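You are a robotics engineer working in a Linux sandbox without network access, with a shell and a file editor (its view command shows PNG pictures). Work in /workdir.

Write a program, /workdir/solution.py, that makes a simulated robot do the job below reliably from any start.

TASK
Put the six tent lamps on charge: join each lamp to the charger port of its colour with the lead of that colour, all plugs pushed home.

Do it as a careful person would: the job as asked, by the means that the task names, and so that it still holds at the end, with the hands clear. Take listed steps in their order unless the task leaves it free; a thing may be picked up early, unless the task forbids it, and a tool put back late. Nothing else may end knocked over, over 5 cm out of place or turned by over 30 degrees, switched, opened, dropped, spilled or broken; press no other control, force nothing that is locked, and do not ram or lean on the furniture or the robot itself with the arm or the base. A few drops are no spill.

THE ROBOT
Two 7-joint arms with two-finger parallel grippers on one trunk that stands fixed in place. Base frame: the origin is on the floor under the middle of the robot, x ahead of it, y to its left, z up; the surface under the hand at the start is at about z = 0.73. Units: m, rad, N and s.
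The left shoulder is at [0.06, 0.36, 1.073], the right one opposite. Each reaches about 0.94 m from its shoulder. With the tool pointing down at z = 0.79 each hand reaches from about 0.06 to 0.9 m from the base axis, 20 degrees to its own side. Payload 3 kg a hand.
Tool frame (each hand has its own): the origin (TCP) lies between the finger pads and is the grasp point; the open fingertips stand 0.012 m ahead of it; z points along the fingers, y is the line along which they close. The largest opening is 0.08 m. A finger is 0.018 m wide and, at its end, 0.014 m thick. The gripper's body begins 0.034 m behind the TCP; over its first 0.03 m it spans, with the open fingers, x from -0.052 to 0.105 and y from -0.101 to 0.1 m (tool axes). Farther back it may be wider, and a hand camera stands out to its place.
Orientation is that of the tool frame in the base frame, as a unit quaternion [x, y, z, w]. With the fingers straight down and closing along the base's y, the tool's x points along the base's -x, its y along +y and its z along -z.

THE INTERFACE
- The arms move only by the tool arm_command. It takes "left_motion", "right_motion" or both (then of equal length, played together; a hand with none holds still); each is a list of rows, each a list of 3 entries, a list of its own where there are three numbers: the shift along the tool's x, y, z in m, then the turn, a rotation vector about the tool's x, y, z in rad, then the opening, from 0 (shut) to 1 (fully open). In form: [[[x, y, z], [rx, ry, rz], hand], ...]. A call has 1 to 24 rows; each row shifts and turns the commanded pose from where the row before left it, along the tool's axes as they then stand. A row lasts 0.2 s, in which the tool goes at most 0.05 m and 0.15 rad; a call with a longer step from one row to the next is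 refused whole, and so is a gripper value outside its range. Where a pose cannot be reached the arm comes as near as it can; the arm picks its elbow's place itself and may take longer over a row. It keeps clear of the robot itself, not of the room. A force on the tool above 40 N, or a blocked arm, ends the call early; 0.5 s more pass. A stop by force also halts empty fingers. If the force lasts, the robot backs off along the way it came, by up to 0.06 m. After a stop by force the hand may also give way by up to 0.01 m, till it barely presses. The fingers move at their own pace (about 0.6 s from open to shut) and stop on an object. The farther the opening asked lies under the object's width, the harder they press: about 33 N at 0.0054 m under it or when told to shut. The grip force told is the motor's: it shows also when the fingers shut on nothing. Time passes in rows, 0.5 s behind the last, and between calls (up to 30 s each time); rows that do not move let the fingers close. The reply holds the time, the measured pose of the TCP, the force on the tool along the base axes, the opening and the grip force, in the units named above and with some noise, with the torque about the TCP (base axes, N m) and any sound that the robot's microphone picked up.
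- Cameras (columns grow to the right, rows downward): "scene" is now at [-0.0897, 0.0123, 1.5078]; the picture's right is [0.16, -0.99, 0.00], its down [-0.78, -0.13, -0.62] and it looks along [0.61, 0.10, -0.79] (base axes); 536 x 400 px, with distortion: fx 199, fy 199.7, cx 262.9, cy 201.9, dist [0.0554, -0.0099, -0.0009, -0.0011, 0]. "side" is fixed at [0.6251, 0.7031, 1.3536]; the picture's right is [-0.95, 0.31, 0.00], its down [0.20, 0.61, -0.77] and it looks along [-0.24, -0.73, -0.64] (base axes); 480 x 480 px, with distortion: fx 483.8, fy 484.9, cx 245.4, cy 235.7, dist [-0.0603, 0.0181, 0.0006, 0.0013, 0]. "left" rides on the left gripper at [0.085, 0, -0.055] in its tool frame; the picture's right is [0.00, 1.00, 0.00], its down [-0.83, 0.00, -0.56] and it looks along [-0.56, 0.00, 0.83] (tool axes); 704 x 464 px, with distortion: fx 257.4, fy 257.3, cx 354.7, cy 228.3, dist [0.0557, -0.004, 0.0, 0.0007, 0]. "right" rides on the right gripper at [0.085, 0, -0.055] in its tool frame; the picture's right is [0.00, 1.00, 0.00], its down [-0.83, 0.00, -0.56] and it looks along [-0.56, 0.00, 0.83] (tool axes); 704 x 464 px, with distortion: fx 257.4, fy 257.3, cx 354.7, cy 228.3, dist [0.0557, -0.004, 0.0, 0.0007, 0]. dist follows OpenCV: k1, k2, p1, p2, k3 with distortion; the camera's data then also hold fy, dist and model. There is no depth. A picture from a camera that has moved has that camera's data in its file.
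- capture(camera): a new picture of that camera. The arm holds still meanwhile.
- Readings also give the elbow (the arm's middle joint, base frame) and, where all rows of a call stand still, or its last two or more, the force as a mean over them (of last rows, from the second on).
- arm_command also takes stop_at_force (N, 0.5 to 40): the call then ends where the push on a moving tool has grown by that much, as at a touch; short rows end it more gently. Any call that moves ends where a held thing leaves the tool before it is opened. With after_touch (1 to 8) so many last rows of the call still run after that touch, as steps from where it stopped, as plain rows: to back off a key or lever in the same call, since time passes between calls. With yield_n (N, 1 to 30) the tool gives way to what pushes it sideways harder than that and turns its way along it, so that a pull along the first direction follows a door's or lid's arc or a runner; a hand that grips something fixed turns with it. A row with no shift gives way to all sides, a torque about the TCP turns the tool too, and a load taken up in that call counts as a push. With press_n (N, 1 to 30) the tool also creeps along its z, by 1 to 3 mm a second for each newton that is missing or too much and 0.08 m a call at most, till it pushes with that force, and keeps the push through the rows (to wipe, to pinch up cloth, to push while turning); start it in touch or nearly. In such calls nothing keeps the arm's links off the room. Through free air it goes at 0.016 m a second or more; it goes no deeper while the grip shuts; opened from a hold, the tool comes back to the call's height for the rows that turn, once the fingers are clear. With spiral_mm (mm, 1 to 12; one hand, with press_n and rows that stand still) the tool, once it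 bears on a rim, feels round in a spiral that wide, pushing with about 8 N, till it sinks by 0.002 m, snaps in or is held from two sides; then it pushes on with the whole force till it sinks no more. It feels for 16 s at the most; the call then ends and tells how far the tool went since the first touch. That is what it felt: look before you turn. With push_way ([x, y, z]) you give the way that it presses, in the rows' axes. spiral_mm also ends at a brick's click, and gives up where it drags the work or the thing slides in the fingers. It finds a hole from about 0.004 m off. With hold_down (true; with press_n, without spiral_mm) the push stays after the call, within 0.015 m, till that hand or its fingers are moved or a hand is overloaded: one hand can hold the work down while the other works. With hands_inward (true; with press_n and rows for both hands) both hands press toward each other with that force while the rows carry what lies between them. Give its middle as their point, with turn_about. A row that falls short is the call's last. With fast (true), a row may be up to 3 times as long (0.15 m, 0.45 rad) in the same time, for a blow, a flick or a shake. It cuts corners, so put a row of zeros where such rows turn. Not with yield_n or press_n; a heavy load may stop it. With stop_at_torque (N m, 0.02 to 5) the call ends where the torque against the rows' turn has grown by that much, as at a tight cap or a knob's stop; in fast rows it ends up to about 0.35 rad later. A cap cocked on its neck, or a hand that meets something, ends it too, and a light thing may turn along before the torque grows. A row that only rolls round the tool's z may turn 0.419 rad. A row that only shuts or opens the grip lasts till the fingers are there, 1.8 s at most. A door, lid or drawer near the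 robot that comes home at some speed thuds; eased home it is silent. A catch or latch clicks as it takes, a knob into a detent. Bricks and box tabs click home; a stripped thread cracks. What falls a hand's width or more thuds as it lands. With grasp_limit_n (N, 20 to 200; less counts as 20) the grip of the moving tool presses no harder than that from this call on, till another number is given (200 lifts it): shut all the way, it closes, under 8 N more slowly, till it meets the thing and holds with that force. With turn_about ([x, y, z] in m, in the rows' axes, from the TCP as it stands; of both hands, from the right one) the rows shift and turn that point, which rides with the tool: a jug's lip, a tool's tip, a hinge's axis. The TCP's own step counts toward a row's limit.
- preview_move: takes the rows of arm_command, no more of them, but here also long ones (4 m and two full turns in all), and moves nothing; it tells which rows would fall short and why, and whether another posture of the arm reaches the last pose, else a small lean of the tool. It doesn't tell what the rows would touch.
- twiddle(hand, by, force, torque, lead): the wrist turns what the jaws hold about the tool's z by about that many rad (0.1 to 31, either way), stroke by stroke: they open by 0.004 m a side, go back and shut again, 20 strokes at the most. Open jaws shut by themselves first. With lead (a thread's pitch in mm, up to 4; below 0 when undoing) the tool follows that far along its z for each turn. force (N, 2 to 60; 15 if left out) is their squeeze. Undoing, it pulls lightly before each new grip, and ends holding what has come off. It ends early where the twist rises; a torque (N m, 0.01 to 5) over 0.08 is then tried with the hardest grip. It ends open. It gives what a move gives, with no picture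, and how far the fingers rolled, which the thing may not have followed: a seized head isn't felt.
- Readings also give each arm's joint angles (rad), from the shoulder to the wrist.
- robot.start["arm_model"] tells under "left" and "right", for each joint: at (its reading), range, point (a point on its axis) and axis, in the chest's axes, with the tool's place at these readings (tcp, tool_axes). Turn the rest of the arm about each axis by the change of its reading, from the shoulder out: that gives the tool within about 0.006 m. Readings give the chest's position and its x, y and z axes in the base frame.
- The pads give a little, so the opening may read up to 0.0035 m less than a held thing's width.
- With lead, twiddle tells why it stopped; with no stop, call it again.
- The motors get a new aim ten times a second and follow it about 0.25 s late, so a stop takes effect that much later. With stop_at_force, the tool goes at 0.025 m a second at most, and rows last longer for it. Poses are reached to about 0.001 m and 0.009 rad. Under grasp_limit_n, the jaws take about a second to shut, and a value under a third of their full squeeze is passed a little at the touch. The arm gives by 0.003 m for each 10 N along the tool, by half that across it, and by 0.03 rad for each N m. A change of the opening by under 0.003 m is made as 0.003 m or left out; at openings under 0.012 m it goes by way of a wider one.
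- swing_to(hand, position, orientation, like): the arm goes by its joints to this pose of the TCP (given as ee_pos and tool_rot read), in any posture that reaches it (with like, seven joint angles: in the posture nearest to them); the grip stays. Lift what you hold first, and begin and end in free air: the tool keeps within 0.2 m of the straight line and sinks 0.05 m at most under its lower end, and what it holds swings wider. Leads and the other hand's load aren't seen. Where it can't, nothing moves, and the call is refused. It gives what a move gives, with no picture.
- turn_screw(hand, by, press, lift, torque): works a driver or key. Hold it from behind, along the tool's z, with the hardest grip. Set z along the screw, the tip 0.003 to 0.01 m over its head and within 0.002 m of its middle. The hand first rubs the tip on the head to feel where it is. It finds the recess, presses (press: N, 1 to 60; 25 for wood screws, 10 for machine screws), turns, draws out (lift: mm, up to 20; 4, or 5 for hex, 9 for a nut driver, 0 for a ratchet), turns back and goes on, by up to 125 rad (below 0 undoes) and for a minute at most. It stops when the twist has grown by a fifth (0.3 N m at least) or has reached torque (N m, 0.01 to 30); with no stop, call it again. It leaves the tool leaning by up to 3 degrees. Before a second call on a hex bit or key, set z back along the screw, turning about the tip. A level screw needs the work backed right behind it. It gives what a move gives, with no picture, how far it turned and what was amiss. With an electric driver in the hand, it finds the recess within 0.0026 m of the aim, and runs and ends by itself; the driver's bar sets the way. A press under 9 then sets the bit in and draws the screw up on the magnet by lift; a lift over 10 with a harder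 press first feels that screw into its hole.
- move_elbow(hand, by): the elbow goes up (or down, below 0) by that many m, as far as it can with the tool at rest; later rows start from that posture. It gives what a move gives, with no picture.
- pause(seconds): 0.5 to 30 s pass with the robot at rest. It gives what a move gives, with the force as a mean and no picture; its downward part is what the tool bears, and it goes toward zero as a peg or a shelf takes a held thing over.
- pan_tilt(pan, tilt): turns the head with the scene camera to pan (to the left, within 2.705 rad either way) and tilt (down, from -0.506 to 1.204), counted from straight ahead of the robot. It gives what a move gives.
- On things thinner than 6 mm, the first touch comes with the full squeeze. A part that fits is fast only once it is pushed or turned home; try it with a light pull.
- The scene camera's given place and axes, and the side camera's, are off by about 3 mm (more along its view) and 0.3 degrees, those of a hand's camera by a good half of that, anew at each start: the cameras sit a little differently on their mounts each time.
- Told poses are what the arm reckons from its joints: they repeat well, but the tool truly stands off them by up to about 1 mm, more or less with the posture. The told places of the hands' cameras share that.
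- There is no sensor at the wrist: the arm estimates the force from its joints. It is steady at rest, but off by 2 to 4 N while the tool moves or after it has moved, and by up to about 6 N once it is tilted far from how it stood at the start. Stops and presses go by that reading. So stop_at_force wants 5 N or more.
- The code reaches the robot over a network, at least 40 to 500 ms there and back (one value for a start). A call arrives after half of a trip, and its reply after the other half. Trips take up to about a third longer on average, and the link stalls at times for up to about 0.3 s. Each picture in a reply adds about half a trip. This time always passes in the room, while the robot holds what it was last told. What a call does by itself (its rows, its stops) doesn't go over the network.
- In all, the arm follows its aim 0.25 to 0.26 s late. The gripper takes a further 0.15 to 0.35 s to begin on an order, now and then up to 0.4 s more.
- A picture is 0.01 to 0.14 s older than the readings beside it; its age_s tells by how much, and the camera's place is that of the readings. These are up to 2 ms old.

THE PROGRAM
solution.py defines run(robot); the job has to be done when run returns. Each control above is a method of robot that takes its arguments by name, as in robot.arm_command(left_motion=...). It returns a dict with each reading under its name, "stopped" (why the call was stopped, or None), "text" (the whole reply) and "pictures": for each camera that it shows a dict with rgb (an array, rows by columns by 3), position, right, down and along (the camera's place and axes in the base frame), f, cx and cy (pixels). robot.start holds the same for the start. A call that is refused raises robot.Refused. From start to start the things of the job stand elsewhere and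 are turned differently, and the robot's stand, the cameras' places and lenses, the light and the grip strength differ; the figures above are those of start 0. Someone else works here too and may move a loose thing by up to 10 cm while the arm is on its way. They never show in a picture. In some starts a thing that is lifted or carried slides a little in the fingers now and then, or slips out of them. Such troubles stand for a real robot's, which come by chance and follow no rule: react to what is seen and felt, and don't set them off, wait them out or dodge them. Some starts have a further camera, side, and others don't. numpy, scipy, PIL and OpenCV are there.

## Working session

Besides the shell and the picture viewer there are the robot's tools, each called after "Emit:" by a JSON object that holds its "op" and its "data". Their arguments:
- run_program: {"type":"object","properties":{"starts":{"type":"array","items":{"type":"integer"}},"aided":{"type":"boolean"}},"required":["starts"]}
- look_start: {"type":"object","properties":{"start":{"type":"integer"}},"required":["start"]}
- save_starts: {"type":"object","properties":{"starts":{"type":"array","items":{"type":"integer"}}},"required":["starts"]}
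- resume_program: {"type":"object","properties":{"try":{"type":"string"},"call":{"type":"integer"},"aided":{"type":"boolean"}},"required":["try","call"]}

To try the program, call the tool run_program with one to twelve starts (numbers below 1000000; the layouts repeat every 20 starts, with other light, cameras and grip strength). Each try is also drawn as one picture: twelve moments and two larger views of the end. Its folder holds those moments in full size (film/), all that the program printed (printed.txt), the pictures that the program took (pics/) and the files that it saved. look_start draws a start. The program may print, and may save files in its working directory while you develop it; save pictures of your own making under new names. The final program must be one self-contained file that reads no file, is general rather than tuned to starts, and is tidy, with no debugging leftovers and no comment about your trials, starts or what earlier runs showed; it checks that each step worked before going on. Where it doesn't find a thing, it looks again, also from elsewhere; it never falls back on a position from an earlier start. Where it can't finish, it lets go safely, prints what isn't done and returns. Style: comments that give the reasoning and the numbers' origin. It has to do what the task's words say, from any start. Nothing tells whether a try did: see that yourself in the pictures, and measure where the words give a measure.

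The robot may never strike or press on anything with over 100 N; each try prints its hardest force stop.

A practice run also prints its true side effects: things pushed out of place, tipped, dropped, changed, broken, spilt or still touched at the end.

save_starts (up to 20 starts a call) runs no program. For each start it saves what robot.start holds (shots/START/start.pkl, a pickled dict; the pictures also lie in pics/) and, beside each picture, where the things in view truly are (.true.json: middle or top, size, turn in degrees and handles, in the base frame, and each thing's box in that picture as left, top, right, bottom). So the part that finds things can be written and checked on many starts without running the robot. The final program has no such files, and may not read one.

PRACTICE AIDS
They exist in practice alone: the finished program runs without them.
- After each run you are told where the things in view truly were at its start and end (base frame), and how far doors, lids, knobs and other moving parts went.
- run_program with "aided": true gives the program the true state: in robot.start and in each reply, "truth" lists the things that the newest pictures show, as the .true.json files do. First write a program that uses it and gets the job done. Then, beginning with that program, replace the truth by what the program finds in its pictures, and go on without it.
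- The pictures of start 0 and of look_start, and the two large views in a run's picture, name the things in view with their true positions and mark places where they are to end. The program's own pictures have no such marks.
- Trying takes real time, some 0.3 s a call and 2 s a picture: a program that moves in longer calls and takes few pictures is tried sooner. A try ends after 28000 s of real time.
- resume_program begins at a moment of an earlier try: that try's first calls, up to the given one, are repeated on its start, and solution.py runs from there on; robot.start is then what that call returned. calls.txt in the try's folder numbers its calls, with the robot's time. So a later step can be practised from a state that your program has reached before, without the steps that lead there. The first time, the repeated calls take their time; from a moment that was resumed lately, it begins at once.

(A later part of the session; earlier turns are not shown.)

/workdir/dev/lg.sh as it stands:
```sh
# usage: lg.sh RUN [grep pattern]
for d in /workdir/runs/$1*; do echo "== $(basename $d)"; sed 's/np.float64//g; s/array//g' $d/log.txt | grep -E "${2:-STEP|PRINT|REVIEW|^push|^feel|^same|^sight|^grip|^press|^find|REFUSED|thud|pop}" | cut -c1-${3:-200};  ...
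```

```bash
cd /workdir && sed -n 300,580p src/g_job.py; cat dev/debug.py; cat dev/mk_hook.py; cat dev/lib.py
```

```text
            self.carry(hand, pose_at([*top[:2], TABLE + 0.24]), step=0.02)
        else:
            # Straight up from the other plug, so as not to rake the other leads, but not near the edge.
            top = pose_at([max(option.partner[0], self.middle[0] - 0.21), option.partner[1], TABLE + 0.03] - HANG)
        self.carry(hand, top, smooth=True)

    def lay_out(self, hand, key, table):
        """Lay the plug that hangs from the hand on a clear spot, and go on to the port."""
        port, spot = self.holes[key], self.free_spot(table, key[1], hand)
        self.spots[key[1]].append(spot.point)
        touch = pose_at([*spot.point[:2], TABLE] - HANG)
        self.carry(hand, shifted(touch, 0.03 * UP), smooth=True)
        self.carry(hand, shifted(touch, -0.01 * UP), step=0.004)
        self.carry(hand, shifted(touch, (port - spot.point) * [0.5, 0.4, 0] - 0.15 * UP), step=0.02)
        self.rig.swing_out_elbow(hand)
        self.carry(hand, upright(self.hold, port + [-0.02, 0.05 * spot.side, 0.075]), step=0.03)
        return shifted(touch, 0.03 * UP)

    def to_port(self, option, table):
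        """Where the lead's own cable has come to lie across the port, lay the lead another way."""
        hand, key = option.hand, option.key
        self.lift_out(option, table)
        for tries_left in (2, 1, 0):
            hanging = self.lay_out(hand, key, table)
            if self.sight_hole(hand, key) or not tries_left:
                break
            self.carry(hand, shifted(self.rig.aim[hand], 0.1 * UP))
            self.carry(hand, hanging, smooth=True)
        self.plug_in(hand, key)

    def to_lamp(self, hand, key):
        """Take the second plug over the row, so that the slack falls behind it, clear of the open holes."""
        rig, hold = self.rig, self.hold
        anchor, start = self.holes[mate(key)], rig.aim[hand]
        self.carry(hand, shifted(start, 0.1 * UP), pose_at([anchor[0] - 0.12, (start[1] + anchor[1]) / 2, TABLE + 0.34]))
        rig.swing_out_elbow(hand)
        between = 0.6 * anchor + 0.4 * self.holes[key]
        way = [between + 0.29 * UP, between + [0.11, 0, 0.24]]
        for _ in range(3):
            way += [self.holes[key] + [0.1, 0, 0.11], self.holes[key] + 0.09 * UP]
            self.carry(hand, *(upright(hold, place) for place in way), step=0.03)
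            if self.sight_hole(hand, key):
                break
            way = way[-1:]
        self.plug_in(hand, key)

    def put_down(self, hand, colour, table):
        rig = self.rig
        spot = self.free_spot(table, colour, hand)
        pose = shifted(plug_grasp(hand, spot.point, spot.yaw, self.hold.lean), 0.003 * UP)
        rig.rise(hand, TABLE + 0.23)
        rig.move(hand, shifted(pose, 0.2 * UP), shifted(pose, 0.015 * UP))
        rig.move(hand, pose, step=0.004, stop_at_force=8)

    def drop_cable(self, hand, colour):
        """Let go of a cable just over the table. It can stay hanging on top of a pad, so the jaws
        open wide and the hand looks at itself: drawn on the table's plane, a cable so near the
        camera is thicker than a plug, and covers more than the 900 mm2 of the lead's two plugs."""
        rig, low = self.rig, self.rig.aim[hand]
        self.holding = None
        rig.grip(hand, FULL_OPENING)
        for along in SIDE[hand] * np.array([-0.16, 0.16, -0.16]):
            rig.move(hand, shifted(low, 0.1 * UP), rig.in_reach(hand, pose_at(low[:3] + 0.22 * UP, 0, 45 * DEG)))
            table = self.table_map([rig.look(hand)])
            if table.lumps(table.layers[colour]).sum() * table.plan.cell ** 2 < 0.002:
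                return
            low = shifted(low, [0, along, 0])     # straight down, the lead could topple over the edge
            rig.move(hand, rig.in_reach(hand, low), step=0.02)

    # ---- plugging in

    def sight_hole(self, hand, key):
        """Hover over the hole and tell whether it is there and bare: a cable across it would be
        caught under the plug."""
        for _ in range(3):
            self.carry(hand, upright(self.hold, self.holes[key] + 0.055 * UP), step=0.03)
            view = self.rig.look(hand)
            pixel = find_holes(view).get(key)
            if pixel is None:
                break
            # From this low the view fixes y to 1 mm, but x only to 10 mm.
            off = view.on_plane(pixel, FACE[key[0]]) - self.holes[key]
            if abs(off[0]) < 0.014 and abs(off[1]) < 0.004:
                self.holes[key] = self.holes[key] + off * [0, 0.5, 0]
                return True
            self.holes[key] = self.holes[key] + off
        return False

    def feel_for_hole(self, hand, key):
        """Get the pin into the hole; gives the height of the hand with the tip level with the face.

        A lamp stands loose in its rack and would rock along with a pin that rubs over it, so the
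        pin only dabs. A touch 10 mm beside the hole tells where the face is, however the plug sits."""
        rig, level = self.rig, upright(self.hold, self.holes[key])
        beside = shifted(level, [-0.01, 0, 0])
        self.carry(hand, shifted(beside, 0.01 * UP), step=0.02)
        rig.move(hand, shifted(beside, -0.012 * UP), step=0.002, stop_at_force=8)
        self.must(rig.reading['stopped'], f'the {key[0]} was not felt')
        self.must(abs(rig.pose(hand)[2] - level[2]) < 0.007, 'the plug sits wrongly in the fingers')
        level[2] = rig.pose(hand)[2]
        for offset in PECKS:
            # Asked 5 mm down, the pin goes 3 mm into the hole, or stays on the face with 12 N.
            lifted, above = rig.aim[hand].copy(), shifted(level, offset + 0.003 * UP)
            lifted[2] = above[2]
            self.must(rig.move(hand, lifted, lifted, above, above, shifted(above, -0.008 * UP), step=0.004), 'the hand was held up')
            if rig.pose(hand)[2] < level[2] - 0.0017:
                return level[2]
        raise Setback('the pin did not find the hole')

    def push(self, hand, rest):
        """Push down till the latch snaps, with 32 N at the most: each 3 mm of aim add 6 N.

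        A side force jams the pin, so the hand gives way by the arm's own 0.15 mm a newton to what
        passes the 3 N by which the reading may be off."""
        rig, since = self.rig, len(self.rig.sounds)
        for _ in range(8):
            force = rig.force(hand) - rest
            shift = 0.00015 * (force - force.clip(-3, 3)) * [1, 1, 0] - 0.003 * UP
            if force[2] > (14 if rig.heard('snap', since) else 26) or not rig.move(hand, shifted(rig.aim[hand], shift)):
                break
        rig.move(hand, rig.pose(hand))
        return rig.heard('snap', since)

    def grip_standing(self, hand, key, depth):
        """Close on a plug that stands so deep in its hole; gives the force reading before that."""
        rig = self.rig
        self.hold = USUAL_HOLD
        self.must(rig.move(hand, upright(self.hold, self.holes[key] - depth * UP), step=0.01), 'the hand was held up')
        rest = rig.force(hand)
        self.close(hand, PLUG_WIDTHS)
        return rest

    def let_go(self, hand):
        self.holding = None
        self.rig.grip(hand, 0.022)

    def plug_in(self, hand, key):
        """Stand the held plug in its hole and push it home: it has to snap and to sink by its pin's length."""
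        rig = self.rig
        rest = rig.force(hand)
        face = self.feel_for_hole(hand, key)
        home = self.push(hand, rest) and rig.pose(hand)[2] < face - PIN + 0.0025
        for _ in range(2):
            if not home:
                # The plug is askew, or the fingertips have met the face. Let go, it stands straight
                # in the hole and can be taken anew; lifted, it would take a lamp along.
                self.let_go(hand)
                home = self.push(hand, self.grip_standing(hand, key, AT_LATCH))
        if not home and key[0] == 'port':
            self.carry(hand, shifted(rig.aim[hand], 0.03 * UP), step=0.005)
            raise Setback('the plug did not snap home')
        self.filled.add(key)
        if not home:
            self.doubtful.add(key)
        self.let_go(hand)
        rig.move(hand, shifted(rig.aim[hand], [-0.05, 0, 0.02]))

    def reach_standing(self, hand, key):
        """Bring the open hand in front of a plug that stands in its hole."""
        rig, grasp = self.rig, upright(USUAL_HOLD, self.holes[key] - PIN * UP)
        self.approach(hand, pose_at(grasp[:3] + [-0.12, 0, 0.2]), 0.022)
        rig.swing_out_elbow(hand)
        self.must(rig.move(hand, shifted(grasp, [-0.05, 0, 0.03]), shifted(grasp, [-0.02, 0, 0.008])), 'the hand could not get there')

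    # ---- steps

    def connect(self, option, table):
        self.pick_plug(option.hand, option.plug, option.lean)
        if mate(option.key) in self.filled:
            self.to_lamp(option.hand, option.key)
        else:
            self.to_port(option, table)

    def lay_again(self, option, table):
        """The free plug can't be taken: pull the other one out of its port and lay the lead anew."""
        rig, hand = self.rig, option.hand
        self.reach_standing(hand, option.key)
        self.grip_standing(hand, option.key, PIN)
        self.filled.remove(option.key)
        since = len(rig.sounds)
        self.carry(hand, shifted(rig.aim[hand], 0.02 * UP), step=0.005)
        del rig.sounds[since:]
        self.to_port(option, table)

    def move_lead(self, option, table):
        """No plug can be taken where it lies: lift the lead by its cable and lay it out in the open."""
        rig, hand, colour, length = self.rig, option.hand, option.key[1], option.length
        first, last = self.free_line(table, colour, hand, 0.7 * length)
        self.approach(hand, shifted(option.grasp, 0.07 * UP), CABLE_OPENING)
        shift = min((point - option.at for point, _ in self.close_up(hand, option.at).cable_points(colour)),
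                    key=np.linalg.norm, default=UP)
        self.must(np.linalg.norm(shift) < 0.008, 'the cable is not where it was')
        self.feel_down(hand, shifted(option.grasp, shift))
        self.close(hand, CABLE_WIDTHS)
        touch = pose_at(first + (length + 0.05) * UP)
        self.carry(hand, shifted(rig.aim[hand], 0.12 * UP))
        self.carry(hand, shifted(touch, 0.04 * UP), smooth=True)
        self.carry(hand, shifted(touch, -0.02 * UP), step=0.006)
        self.carry(hand, pose_at(last + 0.026 * UP), step=0.025)
        self.drop_cable(hand, colour)

    def press_again(self, option, table):
        """Push on a plug that may have come loose."""
        rig, hand = self.rig, option.hand
        self.doubtful.remove(option.key)
        self.reach_standing(hand, option.key)
        self.filled.remove(option.key)
        self.push(hand, self.grip_standing(hand, option.key, PIN - 0.002))
        self.filled.add(option.key)
        self.let_go(hand)
        rig.move(hand, shifted(rig.aim[hand], [-0.05, 0, 0.02]))

    def withdraw(self, hand, colour, table):
        """End a step, however it went: nothing in the jaws, the arm up and in its first posture."""
        rig = self.rig
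        if self.holding == PLUG_WIDTHS and rig.width(hand) > PLUG_WIDTHS[0][0]:
            self.put_down(hand, colour, table)
        self.holding = None
        if rig.opening[hand] == 0:
            rig.grip(hand, CABLE_OPENING)
        rig.rise(hand, TABLE + 0.28)
        rig.opening[hand] = PLUG_OPENING
        for each in (hand, OTHER[hand]):
            rig.settle(each, pose_at([self.middle[0] - 0.12, self.middle[1] + 0.22 * SIDE[each], TABLE + 0.3], 0, 15 * DEG))

    def choose(self, views):
        """The next step and the map it was chosen on. If none is good, look from elsewhere too."""
        for shift, apart in (((-0.15, 0), 0.14), ((-0.1, 0), 0.36), (None, None)):
            self.review_holes(views[-2:])
            table = self.table_map(views)
            option = self.next_step(table)
            if shift is None or len(self.filled) == len(HOLES) or option and option.cost < 9:
                break
            views = views + self.look_down(shift, apart)
        if option is None and self.doubtful & self.filled:
            key = min(self.doubtful & self.filled)
            option = Record(step=self.press_again, key=key, at=self.holes[key], hand=min(SIDE, key=lambda hand: self.hole_strain(hand, key)))
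        return option, table

    def work(self):
        views = self.find_row()
        for _ in range(ROUNDS):
            option, table = self.choose(views)
            if option is None:
                return
            since, failures = len(self.rig.sounds), len(self.failures)
            try:
                option.step(option, table)
            except Setback as setback:
                print(f'{option.key[1]} lead: {setback}')
                self.failures.append((option.hand, option.at))
            self.withdraw(option.hand, option.key[1], table)
            if len(self.failures) > failures:     # something may have been moved
                self.review_holes(self.look_at_row())
            if self.rig.heard('pop', since):      # the sound of a plug that leaves its latch
                self.doubtful |= self.filled
            views = self.look_down()


def run(robot):
    job = Job(robot)
    try:
        job.work()
    except Setback as setback:
        print(setback)
    job.rig.move_both({hand: [parked(hand)] for hand in SIDE})
    for kind, colour in HOLES:
        if (kind, colour) not in job.filled:
            print(f'Not done: no plug in the {colour} {kind}.')
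    if len(job.filled) == len(HOLES):
        print('All six lamps are on charge.')


# ==== development logging (not part of the final program)
import builtins, pickle, time as _time
np.set_printoptions(precision=4, suppress=True, linewidth=200)
_T0 = _time.time()
def log(*a):
    with open('log.txt', 'a') as f: builtins.print(*a, file=f)
def deg(p): return f'[{p[0]:.4f} {p[1]:.4f} {p[2]:.4f} | {p[3]/DEG:.0f} {p[4]/DEG:.0f} {p[5]/DEG:.0f}]'
_play = Rig.play
_calls = [0]; _robot = []; _job = []
SNAPS = False
def _extra(r): return [l[:330] for l in r['text'].split('\n') if not l.startswith(('time', 'left_', 'right_', 'chest', 'head', 'left joints', 'right joints', 'stops'))]
class Spy:
    def __init__(s, r): s._r = r; s.start = r.start; s.Refused = r.Refused; _robot.append(s)
    def __getattr__(s, n):
        def f(**k):
            _calls[0] += 1
            try: r = getattr(s._r, n)(**k)
            except s.Refused as e:
                log('   REFUSED', n, e); raise
            if n in ('swing_to', 'move_elbow'):
                h = k['hand']; log(f"   #{_calls[0]} t={r['time']:.0f} {n} {h} el{np.round(r[h+'_elbow'],2)} q{np.round(r[h+'_joint angles'],1)}", _extra(r) or '')
            return r
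        return f
def snap(name):
    if SNAPS and 'side' in _robot[0].start['pictures']:
        _robot[0].capture(camera='side'); log('   snap', name, _calls[0])
def _logged(self, tracks, **o):
    ok = _play(self, tracks, **o); r = self.reading
    for h in tracks:
        log(f"   #{_calls[0]} t={r['time']:.0f}/{_time.time()-_T0:.0f} {h[0]} {deg(self.pose(h))} e{((self.pose(h)-tracks[h][-1])[:3]*1000).round(1)} F{r[h+'_ft_force']} w{self.width(h)} q{np.round(r[h+'_joint angles'],1)}", {k: v for k, v in o.items() if k != 'push_way'} or '', _extra(r) or '')
    return ok
Rig.play = _logged
_look = Rig.look
def _looked(self, hand):
    v = _look(self, hand); v.number = _calls[0]; log('   look', hand, _calls[0])
    pickle.dump(dict(v.__dict__, rgb=v.rgb.astype(np.uint8), clear=None, mount=self.mount[hand]), open(f'v{_calls[0]:04d}.pkl', 'wb'))
    return v
Rig.look = _looked
_next = Job.next_step
def _nexted(self, table):
    pickle.dump({k: v for k, v in self.__dict__.items() if k != 'rig'} | dict(mount=self.rig.mount, posture=self.rig.posture), open(f's{_calls[0]:04d}.pkl', 'wb'))
    o = _next(self, table)
    if o: log('STEP', o.step.__name__, o.hand, o.key, 'cost', round(float(o.cost), 2), 'at', o.at[:2].round(3), 'buried', table.lie(o.key[1]).covered, f'{table.lie(o.key[1]).free(o.at):.2f}', 'lean', round(getattr(o, 'lean', 0) / DEG), 'call', _calls[0])
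    else: log('STEP none', len(self.filled))
    return o
Job.next_step = _nexted
def _wrap(name, show):
    f = getattr(Job, name)
    def g(self, *a, **k):
        r = f(self, *a, **k); t = show(self, r, *a, **k)
        if t: log(name, t)
        return r
    setattr(Job, name, g)
_wrap('same_plug', lambda j, r, h, p, w: f'{((r.point - p.point)[:2] * 1000).round(1)} {wrapped(r.yaw - p.yaw) / DEG:.0f} q{r.quality:.2f}' if r else 'NONE')
_wrap('feel_for_hole', lambda j, r, h, k: f'{k} face {(r - upright(j.hold, j.holes[k])[2]) * 1000:.1f} peck {((j.rig.aim[h] - upright(j.hold, j.holes[k]))[:2] * 1000).round()} sank {(r - j.rig.pose(h)[2]) * 1000:.1f}' + (j.__dict__.update(_face=r) or ''))
_wrap('push', lambda j, r, h, rest: f'{r} depth {(getattr(j, "_face", 0) - j.rig.pose(h)[2]) * 1000:.1f}')
_wrap('grip_standing', lambda j, r, h, k, d: f'{k}')
_wrap('press_again', lambda j, r, o, t: f'{o.key}')
_wrap('find_row', lambda j, r: f'{j.middle} {len(j.holes)} mounts {[(m * 1000).round(1) for m in j.rig.mount.values()]}')
_lumps = TableMap.lumps
def _lumped(self, layer):
    r = _lumps(self, layer)
    if any(layer is l for l in self.layers.values()): log('lumps', round(float(r.sum())))
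    return r
TableMap.lumps = _lumped
_sight = Job.sight_hole
def _sighted(self, hand, key):
    before, n = self.holes[key].copy(), _calls[0]; r = _sight(self, hand, key)
    log('sight_hole', key, r, ((self.holes[key] - before) * 1000).round(1), 'calls', _calls[0] - n); return r
Job.sight_hole = _sighted
_review = Job.review_holes
def _reviewed(self, views):
    h, f = dict(self.holes), set(self.filled); _review(self, views)
    for k in h:
        if np.any(h[k] != self.holes[k]): log('REVIEW moved', k, ((self.holes[k] - h[k]) * 1000).round(1))
    if f != self.filled: log('REVIEW open', f - self.filled)
Job.review_holes = _reviewed
MAX_SETBACKS = 99
class _Abort(Exception): pass
_withdraw = Job.withdraw
def _withdrawn(self, *a):
    _withdraw(self, *a)
    if len(self.failures) >= MAX_SETBACKS:
        self.look_down(); raise _Abort
Job.withdraw = _withdrawn
def print(*a): builtins.print(*a); log('PRINT', *a)
_run = run
def run(robot):
    try: _run(Spy(robot))
    except _Abort: print('aborted')
import sys; sys.path.insert(0,'/workdir/dev')
from lib import *
import base64
r,n,colour=sys.argv[1],int(sys.argv[2]),sys.argv[3]
s=loadstate(r,n)
open('/workdir/solution.py','a').write(f'''
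import base64
def run(robot):
    s = pickle.loads(base64.b64decode({base64.b64encode(pickle.dumps(s))!r}))
    robot = Spy(robot)
    if 'arm_model' not in robot.start: robot.start['arm_model'] = pickle.loads(base64.b64decode({base64.b64encode(pickle.dumps(FakeRobot().start['arm_model']))!r}))
    j = Job(robot); j.rig.mount = s.pop('mount'); j.rig.posture = s.pop('posture'); j.__dict__.update(s)
    rig, hand, colour = j.rig, 'left', {colour!r}
    low = rig.aim[hand]
    rig.opening[hand] = 0
    rig.move(hand, pose_at([*low[:2], TABLE + 0.026], low[3]))
    j.drop_cable(hand, colour)
''')
import glob,pickle,sys,os,json
sys.path.insert(0,'/workdir/dev')
for _f in sorted(glob.glob('/workdir/src/[a-y]_*.py')): exec(compile(open(_f).read(),_f,'exec'))
from mont import mont
np.set_printoptions(precision=4,suppress=True,linewidth=200)
def pkview(f):
    p=pickle.load(open(f,'rb'));v=View(p,p['hand'],np.array(p['tcp']),Rotation.from_quat(p['quat']).as_matrix(),p['width']);v.truth=p.get('truth');return v
def save(ims,cols=1,name='a',sc=1):
    ims=[np.clip(i,0,255).astype(np.uint8) for i in ims];ims=[(i[:,:,::-1] if i.ndim==3 else np.dstack([i]*3)) for i in ims]
    m=mont(ims,cols)
    if sc!=1: m=cv2.resize(m,None,fx=sc,fy=sc,interpolation=cv2.INTER_AREA if sc<1 else cv2.INTER_CUBIC)
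    cv2.imwrite(f'/workdir/dev/{name}.png',m)
RUNS=sorted(glob.glob('/workdir/runs/008_*'),key=lambda s:int(s.split('start')[1]))
def truth_plugs(run):
    s=int(run.split('start')[1].split('/')[0])%20;T={}
    for c in ['scene','left','right','side']:
        for t in json.load(open(f'/workdir/shots/{s}/pics/000_{c}.true.json'))['things']:
            if 'plug' in t['name']: T[tuple(t['centre'])]=t['name'].split()[0]
    return [(c,np.array(p)) for p,c in T.items()]
def log(*a): print(*a)
def rundir(r): return glob.glob(f'/workdir/runs/{r}')[0] if 'start' in r else glob.glob(f'/workdir/runs/{r}_*')[0]
def numbers(r, kind='v'): return sorted(int(f[-8:-4]) for f in glob.glob(rundir(r) + f'/{kind}[0-9]*.pkl'))
def loadview(r, n, mount=None):
    p = pickle.load(open(f'{rundir(r)}/v{n:04d}.pkl', 'rb'))
    pic = dict(rgb=p['rgb'], f=p['focal'][0], fy=p['focal'][1], cx=p['centre'][0], cy=p['centre'][1], dist=p['dist'], position=p['told'][0], right=p['told'][1][0], down=p['told'][1][1], along=p['told'][1][2])
    v = View(pic, p['hand'], p['tool'], p['tool_axes'], p['opening']); v.remount(p['mount'] if mount is None else mount[p['hand']]); v.number = n
    return v
def loadstate(r, n): return pickle.load(open(f'{rundir(r)}/s{n:04d}.pkl', 'rb'))
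class FakeRobot:
    def __init__(s): s.start = pickle.load(open('/workdir/shots/0/start.pkl', 'rb'))
def loadjob(r, n):
    j = Job(FakeRobot()); s = loadstate(r, n); j.rig.mount = s.pop('mount'); s.pop('posture'); j.__dict__.update(s)
    return j, [loadview(r, k, j.rig.mount) for k in [k for k in numbers(r) if k <= n][-2:]]
```

```bash
cd /workdir && cat dev/ba.py dev/vs.py dev/t26.py dev/t25.py; bash dev/lg.sh 025 "STEP|PRINT" 110 | head -150
```

```text
from lib import *
import re
# ba.py run:call ... : front strip of the table before and after a step
def strip(r,n):
    j,vs=loadjob(r,n); plan=Plan(j.middle-[0.32,0.55,0],j.middle+[0.02,0.55,0]); pts=plan.points(LYING)
    best=np.full(plan.shape,np.inf); im=np.zeros(plan.shape+(3,),np.float32)
    for v in vs:
        rgb,seen=v.warp(pts); c=np.linalg.norm(pts-v.position,axis=-1); use=seen&(c<best); im[use]=rgb[use]; best[use]=c[use]
    im=np.ascontiguousarray(im[::-1,::-1])
    for l in open(f'/workdir/runs/{r}/log.txt'):
        if l.startswith('STEP') and l.strip().endswith(f'call {n}'):
            w=l.split(); x,y=map(float,re.search(r'at \[\s*(\S+)\s+(\S+?)\s*\]',l).groups())
            i=plan.index(np.array([[x,y,0]]))[0]; cv2.circle(im,(int(plan.shape[1]-1-i[1]),int(plan.shape[0]-1-i[0])),14,(255,0,255),2)
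            cv2.putText(im,f'{w[1]} {w[4][1:-2]}',(5,plan.shape[0]-10),0,1,(0,0,255),2)
    cv2.putText(im,f'{r.split("start")[-1]}:{n}',(5,30),0,1,(255,0,255),2); return im
ims=[]
for a in sys.argv[3:]:
    r,ns=a.split(':'); al=numbers(r,'s')
    for n in ns.split(','):
        after=n.endswith('+'); n=int(n.rstrip('+'))
        ims.append(strip(r,n))
        if after: ims.append(strip(r,min([k for k in al if k>n],default=n)))
save(ims,int(sys.argv[1]),sc=float(sys.argv[2]))
import pickle,cv2,sys,glob
from mont import mont
# vs.py cols scale [crop] run:n,n,n ...
cols,sc=int(sys.argv[1]),float(sys.argv[2]);ims=[];crop=None
for a in sys.argv[3:]:
    if ':' not in a: crop=None if a=='-' else list(map(int,a.split(',')));continue
    r,ns=a.split(':');d=glob.glob(f'/workdir/runs/{r}')[0] if 'start' in r else glob.glob(f'/workdir/runs/{r}_*')[0]
    al=sorted(int(f[-8:-4]) for f in glob.glob(d+'/v0*.pkl'))
    for t in ns.split(','):
        for n in ([k for k in al if int(t.split('-')[0])<=k<=int(t.split('-')[1])] if '-' in t else [int(t)]):
            i=pickle.load(open(f'{d}/v{n:04d}.pkl','rb'))['rgb'][:,:,::-1]
            if crop: i=i[crop[1]:crop[3],crop[0]:crop[2]]
            i=cv2.resize(i,None,fx=sc,fy=sc,interpolation=cv2.INTER_AREA if sc<1 else cv2.INTER_CUBIC);cv2.putText(i,f'{r.split("start")[-1]}:{n}',(3,14),0,0.5,(255,0,255),1);ims.append(i)
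cv2.imwrite('/workdir/dev/a.png',mont(ims,cols));print(len(ims))
from lib import *
import re
ims=[];tot={'port':0,'lamp':0}
for d in sorted(glob.glob('/workdir/runs/02[0125]_*')):
    r=d.split('/')[-1]; last=None
    for l in open(d+'/log.txt'):
        if l.startswith('   look'): last=int(l.split()[-1])
        if l.startswith('sight_hole'):
            kind,col=re.findall(r"'(\w+)'",l); tot[kind]+=1
            if 'False' in l:
                v=loadview(r,last); im=np.ascontiguousarray(v.rgb[40:340,202:502]); cv2.putText(im,f'{r[:3]}_{r.split("start")[-1]}:{last} {kind[0]} {col}',(3,14),0,0.5,(255,0,255),1); ims.append(im)
print(tot,len(ims)); save(ims,6)
from lib import *
import time
for r,n in [('022_start38',206),('022_start39',221),('022_start37',243),('020_start0',264),('022_start42',135),('021_start24',283),('021_start25',205),('021_start26',206),('021_start30',280),('022_start33',258),('022_start41',218),('021_start29',80),('022_start39',280),('022_start39',303),('022_start37',202)]:
    j,v=loadjob(r,n); t=j.table_map(v); t0=time.time(); o=j.next_step(t); t0=time.time()-t0
    l=t.lie(o.key[1])
    print(r,n,o.step.__name__,o.hand,o.key[1],round(o.cost,2),(o.at-j.middle)[:2].round(3),round(t0,1),'cov',l.covered,l.touched,'free',[round(l.free(p.point),2) for p in t.plugs(o.key[1],2)],round(l.free(o.at),2),end=' ')
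    if l.covered and hasattr(o,'partner'): w=j.way_out(o,l); print((w.point-j.middle)[:2].round(2),round(w.cost,1))
    else: print()
for r,s,ns,c in [('022_start37',243,(239,242,258,201,212),'blue'),('022_start39',319,(318,326,329,302),'yellow'),('022_start42',242,(241,),'green')]:
    j,_=loadjob(r,s)
    for n in ns:
        t=j.table_map([loadview(r,n)]); print(r,n,round(t.lumps(t.layers[c]).sum()))
j,v=loadjob('022_start42',242); p=[p for p in j.table_map(v).plugs('green',2)]; print(p)
t=TableMap([loadview('022_start42',247)],j.blocks(),j.outline,Plan(p[1].point-0.06,p[1].point+0.06,0.0005)); print(t.plugs('green',2))
== 025_start40
STEP connect left ('port', 'green') cost 0.7 at [0.385 0.095] buried 0 1.00 lean 45 call 12
STEP connect left ('lamp', 'green') cost 0.16 at [0.439 0.063] buried 0 1.00 lean 45 call 44
STEP connect left ('port', 'yellow') cost 1.66 at [0.423 0.191] buried 0 1.00 lean 45 call 71
STEP connect left ('lamp', 'yellow') cost 0.33 at [0.402 0.251] buried 0 1.00 lean 45 call 103
STEP connect right ('port', 'orange') cost 3.44 at [ 0.474 -0.04 ] buried 1 0.71 lean 45 call 129
STEP connect right ('lamp', 'orange') cost 0.29 at [ 0.443 -0.137] buried 0 1.00 lean 35 call 161
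STEP move_lead right ('port', 'red') cost 1.76 at [ 0.53  -0.151] buried 0 1.00 lean 0 call 188
STEP connect left ('port', 'red') cost 0.25 at [0.409 0.067] buried 0 1.00 lean 45 call 206
STEP connect left ('lamp', 'red') cost 0.13 at [0.43  0.052] buried 0 1.00 lean 45 call 237
STEP connect left ('port', 'white') cost 0.99 at [0.464 0.186] buried 0 0.53 lean 45 call 264
STEP connect left ('lamp', 'white') cost 1.2 at [0.438 0.175] buried 0 1.00 lean 35 call 295
STEP move_lead left ('port', 'blue') cost 2.82 at [0.555 0.412] buried 0 1.00 lean 0 call 322
STEP connect left ('port', 'blue') cost 1.19 at [0.459 0.216] buried 0 1.00 lean 45 call 341
STEP connect left ('lamp', 'blue') cost 0.28 at [ 0.452 -0.027] buried 0 1.00 lean 35 call 373
STEP none 12
PRINT All six lamps are on charge.
== 025_start43
STEP connect left ('port', 'green') cost 0.77 at [ 0.386 -0.012] buried 0 1.00 lean 45 call 12
STEP connect left ('lamp', 'green') cost 0.15 at [ 0.434 -0.008] buried 0 1.00 lean 45 call 44
STEP connect right ('port', 'orange') cost 0.82 at [ 0.459 -0.065] buried 0 1.00 lean 45 call 71
STEP connect right ('lamp', 'orange') cost 0.32 at [ 0.439 -0.185] buried 0 1.00 lean 35 call 104
STEP connect left ('port', 'yellow') cost 1.29 at [0.381 0.075] buried 0 1.00 lean 45 call 131
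STEP connect left ('lamp', 'yellow') cost 0.31 at [0.44  0.163] buried 0 1.00 lean 35 call 163
STEP move_lead right ('port', 'red') cost 1.98 at [ 0.547 -0.257] buried 0 1.00 lean 0 call 189
STEP connect right ('port', 'red') cost 0.35 at [0.455 0.004] buried 0 1.00 lean 45 call 207
STEP connect left ('lamp', 'red') cost 0.4 at [ 0.426 -0.051] buried 0 1.00 lean 35 call 250
STEP connect left ('port', 'white') cost 3.45 at [0.461 0.068] buried 1 0.56 lean 45 call 276
STEP connect right ('lamp', 'white') cost 0.63 at [0.432 0.136] buried 0 1.00 lean 45 call 308
STEP move_lead left ('port', 'blue') cost 2.05 at [0.5   0.364] buried 0 1.00 lean 0 call 335
STEP connect left ('port', 'blue') cost 0.53 at [0.418 0.134] buried 0 1.00 lean 45 call 353
STEP connect left ('lamp', 'blue') cost 0.35 at [0.433 0.222] buried 0 1.00 lean 45 call 393
STEP none 12
PRINT All six lamps are on charge.
== 025_start44
STEP connect left ('port', 'orange') cost 0.7 at [0.461 0.039] buried 0 1.00 lean 45 call 12
STEP connect left ('lamp', 'orange') cost 0.32 at [0.437 0.165] buried 0 1.00 lean 45 call 43
STEP connect left ('port', 'green') cost 0.44 at [0.383 0.077] buried 0 1.00 lean 45 call 70
STEP connect left ('lamp', 'green') cost 0.15 at [0.436 0.041] buried 0 1.00 lean 45 call 102
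STEP move_lead right ('port', 'red') cost 2.48 at [ 0.553 -0.171] buried 0 1.00 lean 0 call 128
STEP connect left ('port', 'red') cost 0.87 at [0.44  0.022] buried 0 1.00 lean 35 call 146
STEP connect left ('lamp', 'red') cost 0.09 at [ 0.425 -0.012] buried 0 1.00 lean 45 call 192
STEP connect left ('port', 'yellow') cost 3.4 at [0.423 0.248] buried 1 0.65 lean 45 call 218
STEP connect left ('lamp', 'yellow') cost 0.4 at [ 0.441 -0.041] buried 0 1.00 lean 35 call 251
STEP move_lead left ('port', 'blue') cost 1.91 at [0.506 0.389] buried 0 1.00 lean 0 call 277
STEP connect left ('port', 'blue') cost 1.5 at [0.455 0.086] buried 0 1.00 lean 45 call 295
STEP connect right ('lamp', 'blue') cost 0.09 at [ 0.422 -0.037] buried 0 1.00 lean 45 call 328
STEP move_lead left ('port', 'white') cost 2.18 at [0.446 0.606] buried 0 1.00 lean 0 call 355
STEP connect left ('port', 'white') cost 0.81 at [0.442 0.192] buried 0 1.00 lean 45 call 374
STEP connect right ('lamp', 'white') cost 1.48 at [0.446 0.127] buried 0 1.00 lean 35 call 405
STEP none 12
PRINT All six lamps are on charge.
== 025_start45
STEP connect right ('port', 'orange') cost 0.9 at [ 0.433 -0.074] buried 0 1.00 lean 45 call 12
STEP connect right ('lamp', 'orange') cost 0.28 at [ 0.425 -0.267] buried 0 1.00 lean 45 call 43
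STEP connect right ('port', 'green') cost 0.74 at [ 0.412 -0.142] buried 0 1.00 lean 45 call 70
STEP connect right ('lamp', 'green') cost 0.23 at [ 0.427 -0.143] buried 0 1.00 lean 45 call 110
STEP move_lead right ('port', 'red') cost 2.0 at [ 0.539 -0.34 ] buried 0 1.00 lean 0 call 138
STEP connect right ('port', 'red') cost 0.5 at [ 0.402 -0.171] buried 0 1.00 lean 45 call 157
STEP connect left ('lamp', 'red') cost 0.53 at [ 0.433 -0.113] buried 0 1.00 lean 45 call 189
STEP connect left ('port', 'yellow') cost 2.68 at [0.394 0.066] buried 1 0.60 lean 45 call 216
STEP connect left ('lamp', 'yellow') cost 0.31 at [0.434 0.076] buried 0 1.00 lean 35 call 249
STEP connect left ('port', 'white') cost 1.28 at [0.472 0.266] buried 0 1.00 lean 45 call 276
PRINT white lead: something is under the fingers
STEP connect left ('port', 'white') cost 2.0 at [0.482 0.235] buried 0 1.00 lean 45 call 289
STEP connect right ('lamp', 'white') cost 0.81 at [0.439 0.04 ] buried 0 1.00 lean 35 call 334
STEP move_lead left ('port', 'blue') cost 2.0 at [0.529 0.25 ] buried 0 1.00 lean 0 call 360
STEP connect left ('port', 'blue') cost 0.46 at [0.389 0.006] buried 0 1.00 lean 45 call 378
STEP connect right ('lamp', 'blue') cost 0.39 at [0.437 0.133] buried 0 1.00 lean 35 call 409
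STEP none 12
PRINT All six lamps are on charge.
== 025_start46
STEP connect right ('port', 'white') cost 2.32 at [0.594 0.015] buried 0 1.00 lean 45 call 12
STEP connect right ('lamp', 'white') cost 0.68 at [ 0.512 -0.223] buried 0 1.00 lean 45 call 44
STEP connect left ('port', 'yellow') cost 1.38 at [0.521 0.005] buried 0 1.00 lean 45 call 71
STEP connect left ('lamp', 'yellow') cost 0.39 at [0.523 0.156] buried 0 1.00 lean 35 call 103
STEP move_lead left ('port', 'blue') cost 2.65 at [0.601 0.322] buried 0 1.00 lean 0 call 130
STEP connect right ('port', 'green') cost 3.64 at [ 0.502 -0.156] buried 1 0.60 lean 45 call 148
STEP connect left ('lamp', 'green') cost 0.62 at [ 0.515 -0.008] buried 0 1.00 lean 35 call 181
STEP connect right ('port', 'orange') cost 2.88 at [ 0.513 -0.323] buried 1 0.85 lean 45 call 207
STEP lay_again right ('port', 'orange') cost 4.5 at [ 0.731 -0.09 ] buried 0 1.00 lean 0 call 239
STEP connect right ('lamp', 'orange') cost 0.66 at [0.528 0.04 ] buried 0 1.00 lean 35 call 270
STEP move_lead right ('port', 'red') cost 2.06 at [ 0.627 -0.249] buried 0 1.00 lean 0 call 297
STEP connect right ('port', 'red') cost 1.29 at [ 0.552 -0.119] buried 0 1.00 lean 35 call 315
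STEP connect left ('lamp', 'red') cost 0.7 at [ 0.54  -0.082] buried 0 1.00 lean 35 call 346
STEP none 10
STEP none 10
STEP none 10
PRINT Not done: no plug in the blue port.
PRINT Not done: no plug in the blue lamp.
== 025_start49
STEP connect left ('port', 'green') cost 1.29 at [ 0.438 -0.099] buried 0 1.00 lean 35 call 12
STEP connect left ('lamp', 'green') cost 0.36 at [0.494 0.002] buried 0 1.00 lean 35 call 44
STEP connect left ('port', 'yellow') cost 2.23 at [0.448 0.128] buried 0 1.00 lean 45 call 71
STEP connect left ('lamp', 'yellow') cost 0.35 at [0.484 0.166] buried 0 1.00 lean 35 call 104
STEP connect left ('port', 'white') cost 1.03 at [0.498 0.051] buried 0 1.00 lean 45 call 131
STEP connect right ('lamp', 'white') cost 1.23 at [0.492 0.139] buried 0 1.00 lean 35 call 163
STEP move_lead left ('port', 'blue') cost 2.52 at [0.59  0.323] buried 0 1.00 lean 0 call 189
STEP connect left ('port', 'blue') cost 0.91 at [0.451 0.129] buried 0 1.00 lean 45 call 207
STEP connect left ('lamp', 'blue') cost 0.51 at [0.477 0.243] buried 0 1.00 lean 45 call 239
STEP connect right ('port', 'orange') cost 2.53 at [ 0.517 -0.04 ] buried 0 1.00 lean 45 call 266
PRINT orange lead: something is under the fingers
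STEP move_lead right ('port', 'red') cost 3.84 at [ 0.56  -0.235] buried 0 1.00 lean 0 call 279
STEP connect left ('port', 'red') cost 0.24 at [0.441 0.151] buried 0 1.00 lean 45 call 297
STEP connect left ('lamp', 'red') cost 0.11 at [ 0.483 -0.006] buried 0 1.00 lean 45 call 328
STEP connect right ('port', 'orange') cost 1.03 at [ 0.518 -0.063] buried 0 1.00 lean 35 call 355
STEP connect right ('lamp', 'orange') cost 0.33 at [ 0.487 -0.178] buried 0 1.00 lean 35 call 386
STEP none 12
PRINT All six lamps are on charge.
== 025_start50
STEP connect left ('port', 'green') cost 0.91 at [ 0.333 -0.028] buried 0 1.00 lean 45 call 12
STEP connect left ('lamp', 'green') cost 0.26 at [0.393 0.323] buried 0 1.00 lean 35 call 44
STEP connect right ('port', 'orange') cost 1.0 at [0.414 0.034] buried 0 1.00 lean 45 call 71
STEP connect right ('lamp', 'orange') cost 0.38 at [ 0.382 -0.157] buried 0 1.00 lean 35 call 103
STEP move_lead left ('port', 'blue') cost 2.1 at [0.493 0.344] buried 0 1.00 lean 0 call 130
STEP connect left ('port', 'blue') cost 1.53 at [0.42  0.257] buried 0 1.00 lean 45 call 149
STEP connect left ('lamp', 'blue') cost 0.11 at [ 0.364 -0.043] buried 0 1.00 lean 45 call 198
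STEP move_lead right ('port', 'red') cost 2.16 at [ 0.495 -0.241] buried 0 1.00 lean 0 call 226
STEP connect right ('port', 'red') cost 0.68 at [0.348 0.014] buried 0 1.00 lean 45 call 244
STEP connect left ('lamp', 'red') cost 0.18 at [ 0.387 -0.012] buried 0 1.00 lean 45 call 276
STEP connect left ('port', 'white') cost 3.54 at [0.435 0.119] buried 1 0.57 lean 45 call 302
STEP lay_again left ('port', 'white') cost 4.5 at [0.572 0.004] buried 0 0.00 lean 0 call 334
STEP connect right ('lamp', 'white') cost 0.89 at [0.393 0.184] buried 0 1.00 lean 35 call 364
STEP move_lead left ('port', 'yellow') cost 2.63 at [0.34  0.601] buried 0 1.00 lean 0 call 391
STEP connect left ('port', 'yellow') cost 0.61 at [0.363 0.116] buried 0 1.00 lean 45 call 410
STEP connect left ('lamp', 'yellow') cost 0.15 at [ 0.351 -0.13 ] buried 0 1.00 lean 45 call 458
STEP none 12
PRINT All six lamps are on charge.
== 025_start53
STEP connect left ('port', 'green') cost 0.83 at [0.391 0.099] buried 0 1.00 lean 45 call 12
STEP connect left ('lamp', 'green') cost 2.27 at [0.43  0.058] buried 0 1.00 lean 45 call 45
PRINT green lead: something is under the fingers
STEP lay_again left ('port', 'green') cost 4.5 at [0.63 0.19] buried 0 0.00 lean 0 call 58
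STEP connect left ('lamp', 'green') cost 0.47 at [0.44  0.372] buried 0 1.00 lean 35 call 89
STEP connect right ('port', 'orange') cost 0.61 at [0.449 0.032] buried 0 1.00 lean 45 call 116
STEP connect right ('lamp', 'orange') cost 0.32 at [ 0.437 -0.137] buried 0 1.00 lean 35 call 148
STEP move_lead right ('port', 'red') cost 1.62 at [ 0.526 -0.209] buried 0 1.00 lean 0 call 175
STEP connect right ('port', 'red') cost 0.75 at [ 0.418 -0.067] buried 0 1.00 lean 45 call 193
STEP connect left ('lamp', 'red') cost 0.26 at [ 0.441 -0.007] buried 0 1.00 lean 35 call 225
STEP connect left ('port', 'yellow') cost 6.1 at [0.396 0.207] buried 2 0.33 lean 45 call 251
STEP connect left ('lamp', 'yellow') cost 0.15 at [ 0.404 -0.079] buried 0 1.00 lean 45 call 284
STEP move_lead left ('port', 'blue') cost 2.04 at [0.54  0.394] buried 0 1.00 lean 0 call 311
STEP connect left ('port', 'blue') cost 0.4 at [ 0.426 -0.023] buried 0 1.00 lean 45 call 329
STEP connect left ('lamp', 'blue') cost 0.34 at [ 0.455 -0.015] buried 0 1.00 lean 35 call 361
STEP move_lead left ('port', 'white') cost 2.52 at [0.448 0.533] buried 0 1.00 lean 0 call 389
STEP connect left ('port', 'white') cost 2.02 at [0.529 0.363] buried 0 1.00 lean 45 call 407
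STEP connect left ('lamp', 'white') cost 0.97 at [0.432 0.213] buried 0 1.00 lean 45 call 439
STEP none 12
PRINT All six lamps are on charge.
== 025_start57
```

View /workdir/start0/pics/000_side.png

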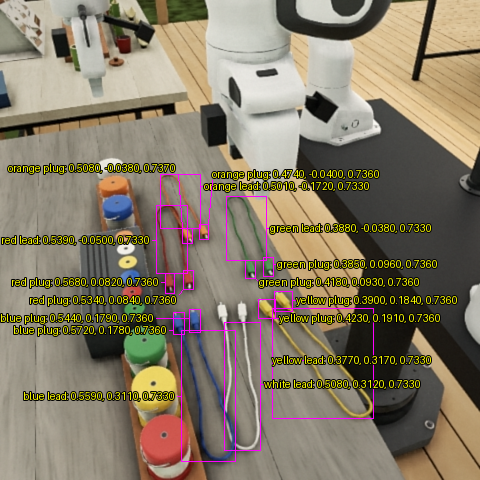

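```bash
cd /workdir/dev && python3 ba.py 2 0.62 025_start40:188,322 025_start43:189,335 025_start44:128,277,355 025_start45:138,360 025_start46:130,297 025_start49:189,279 025_start50:130,226,391
```

```text
(no output)
```

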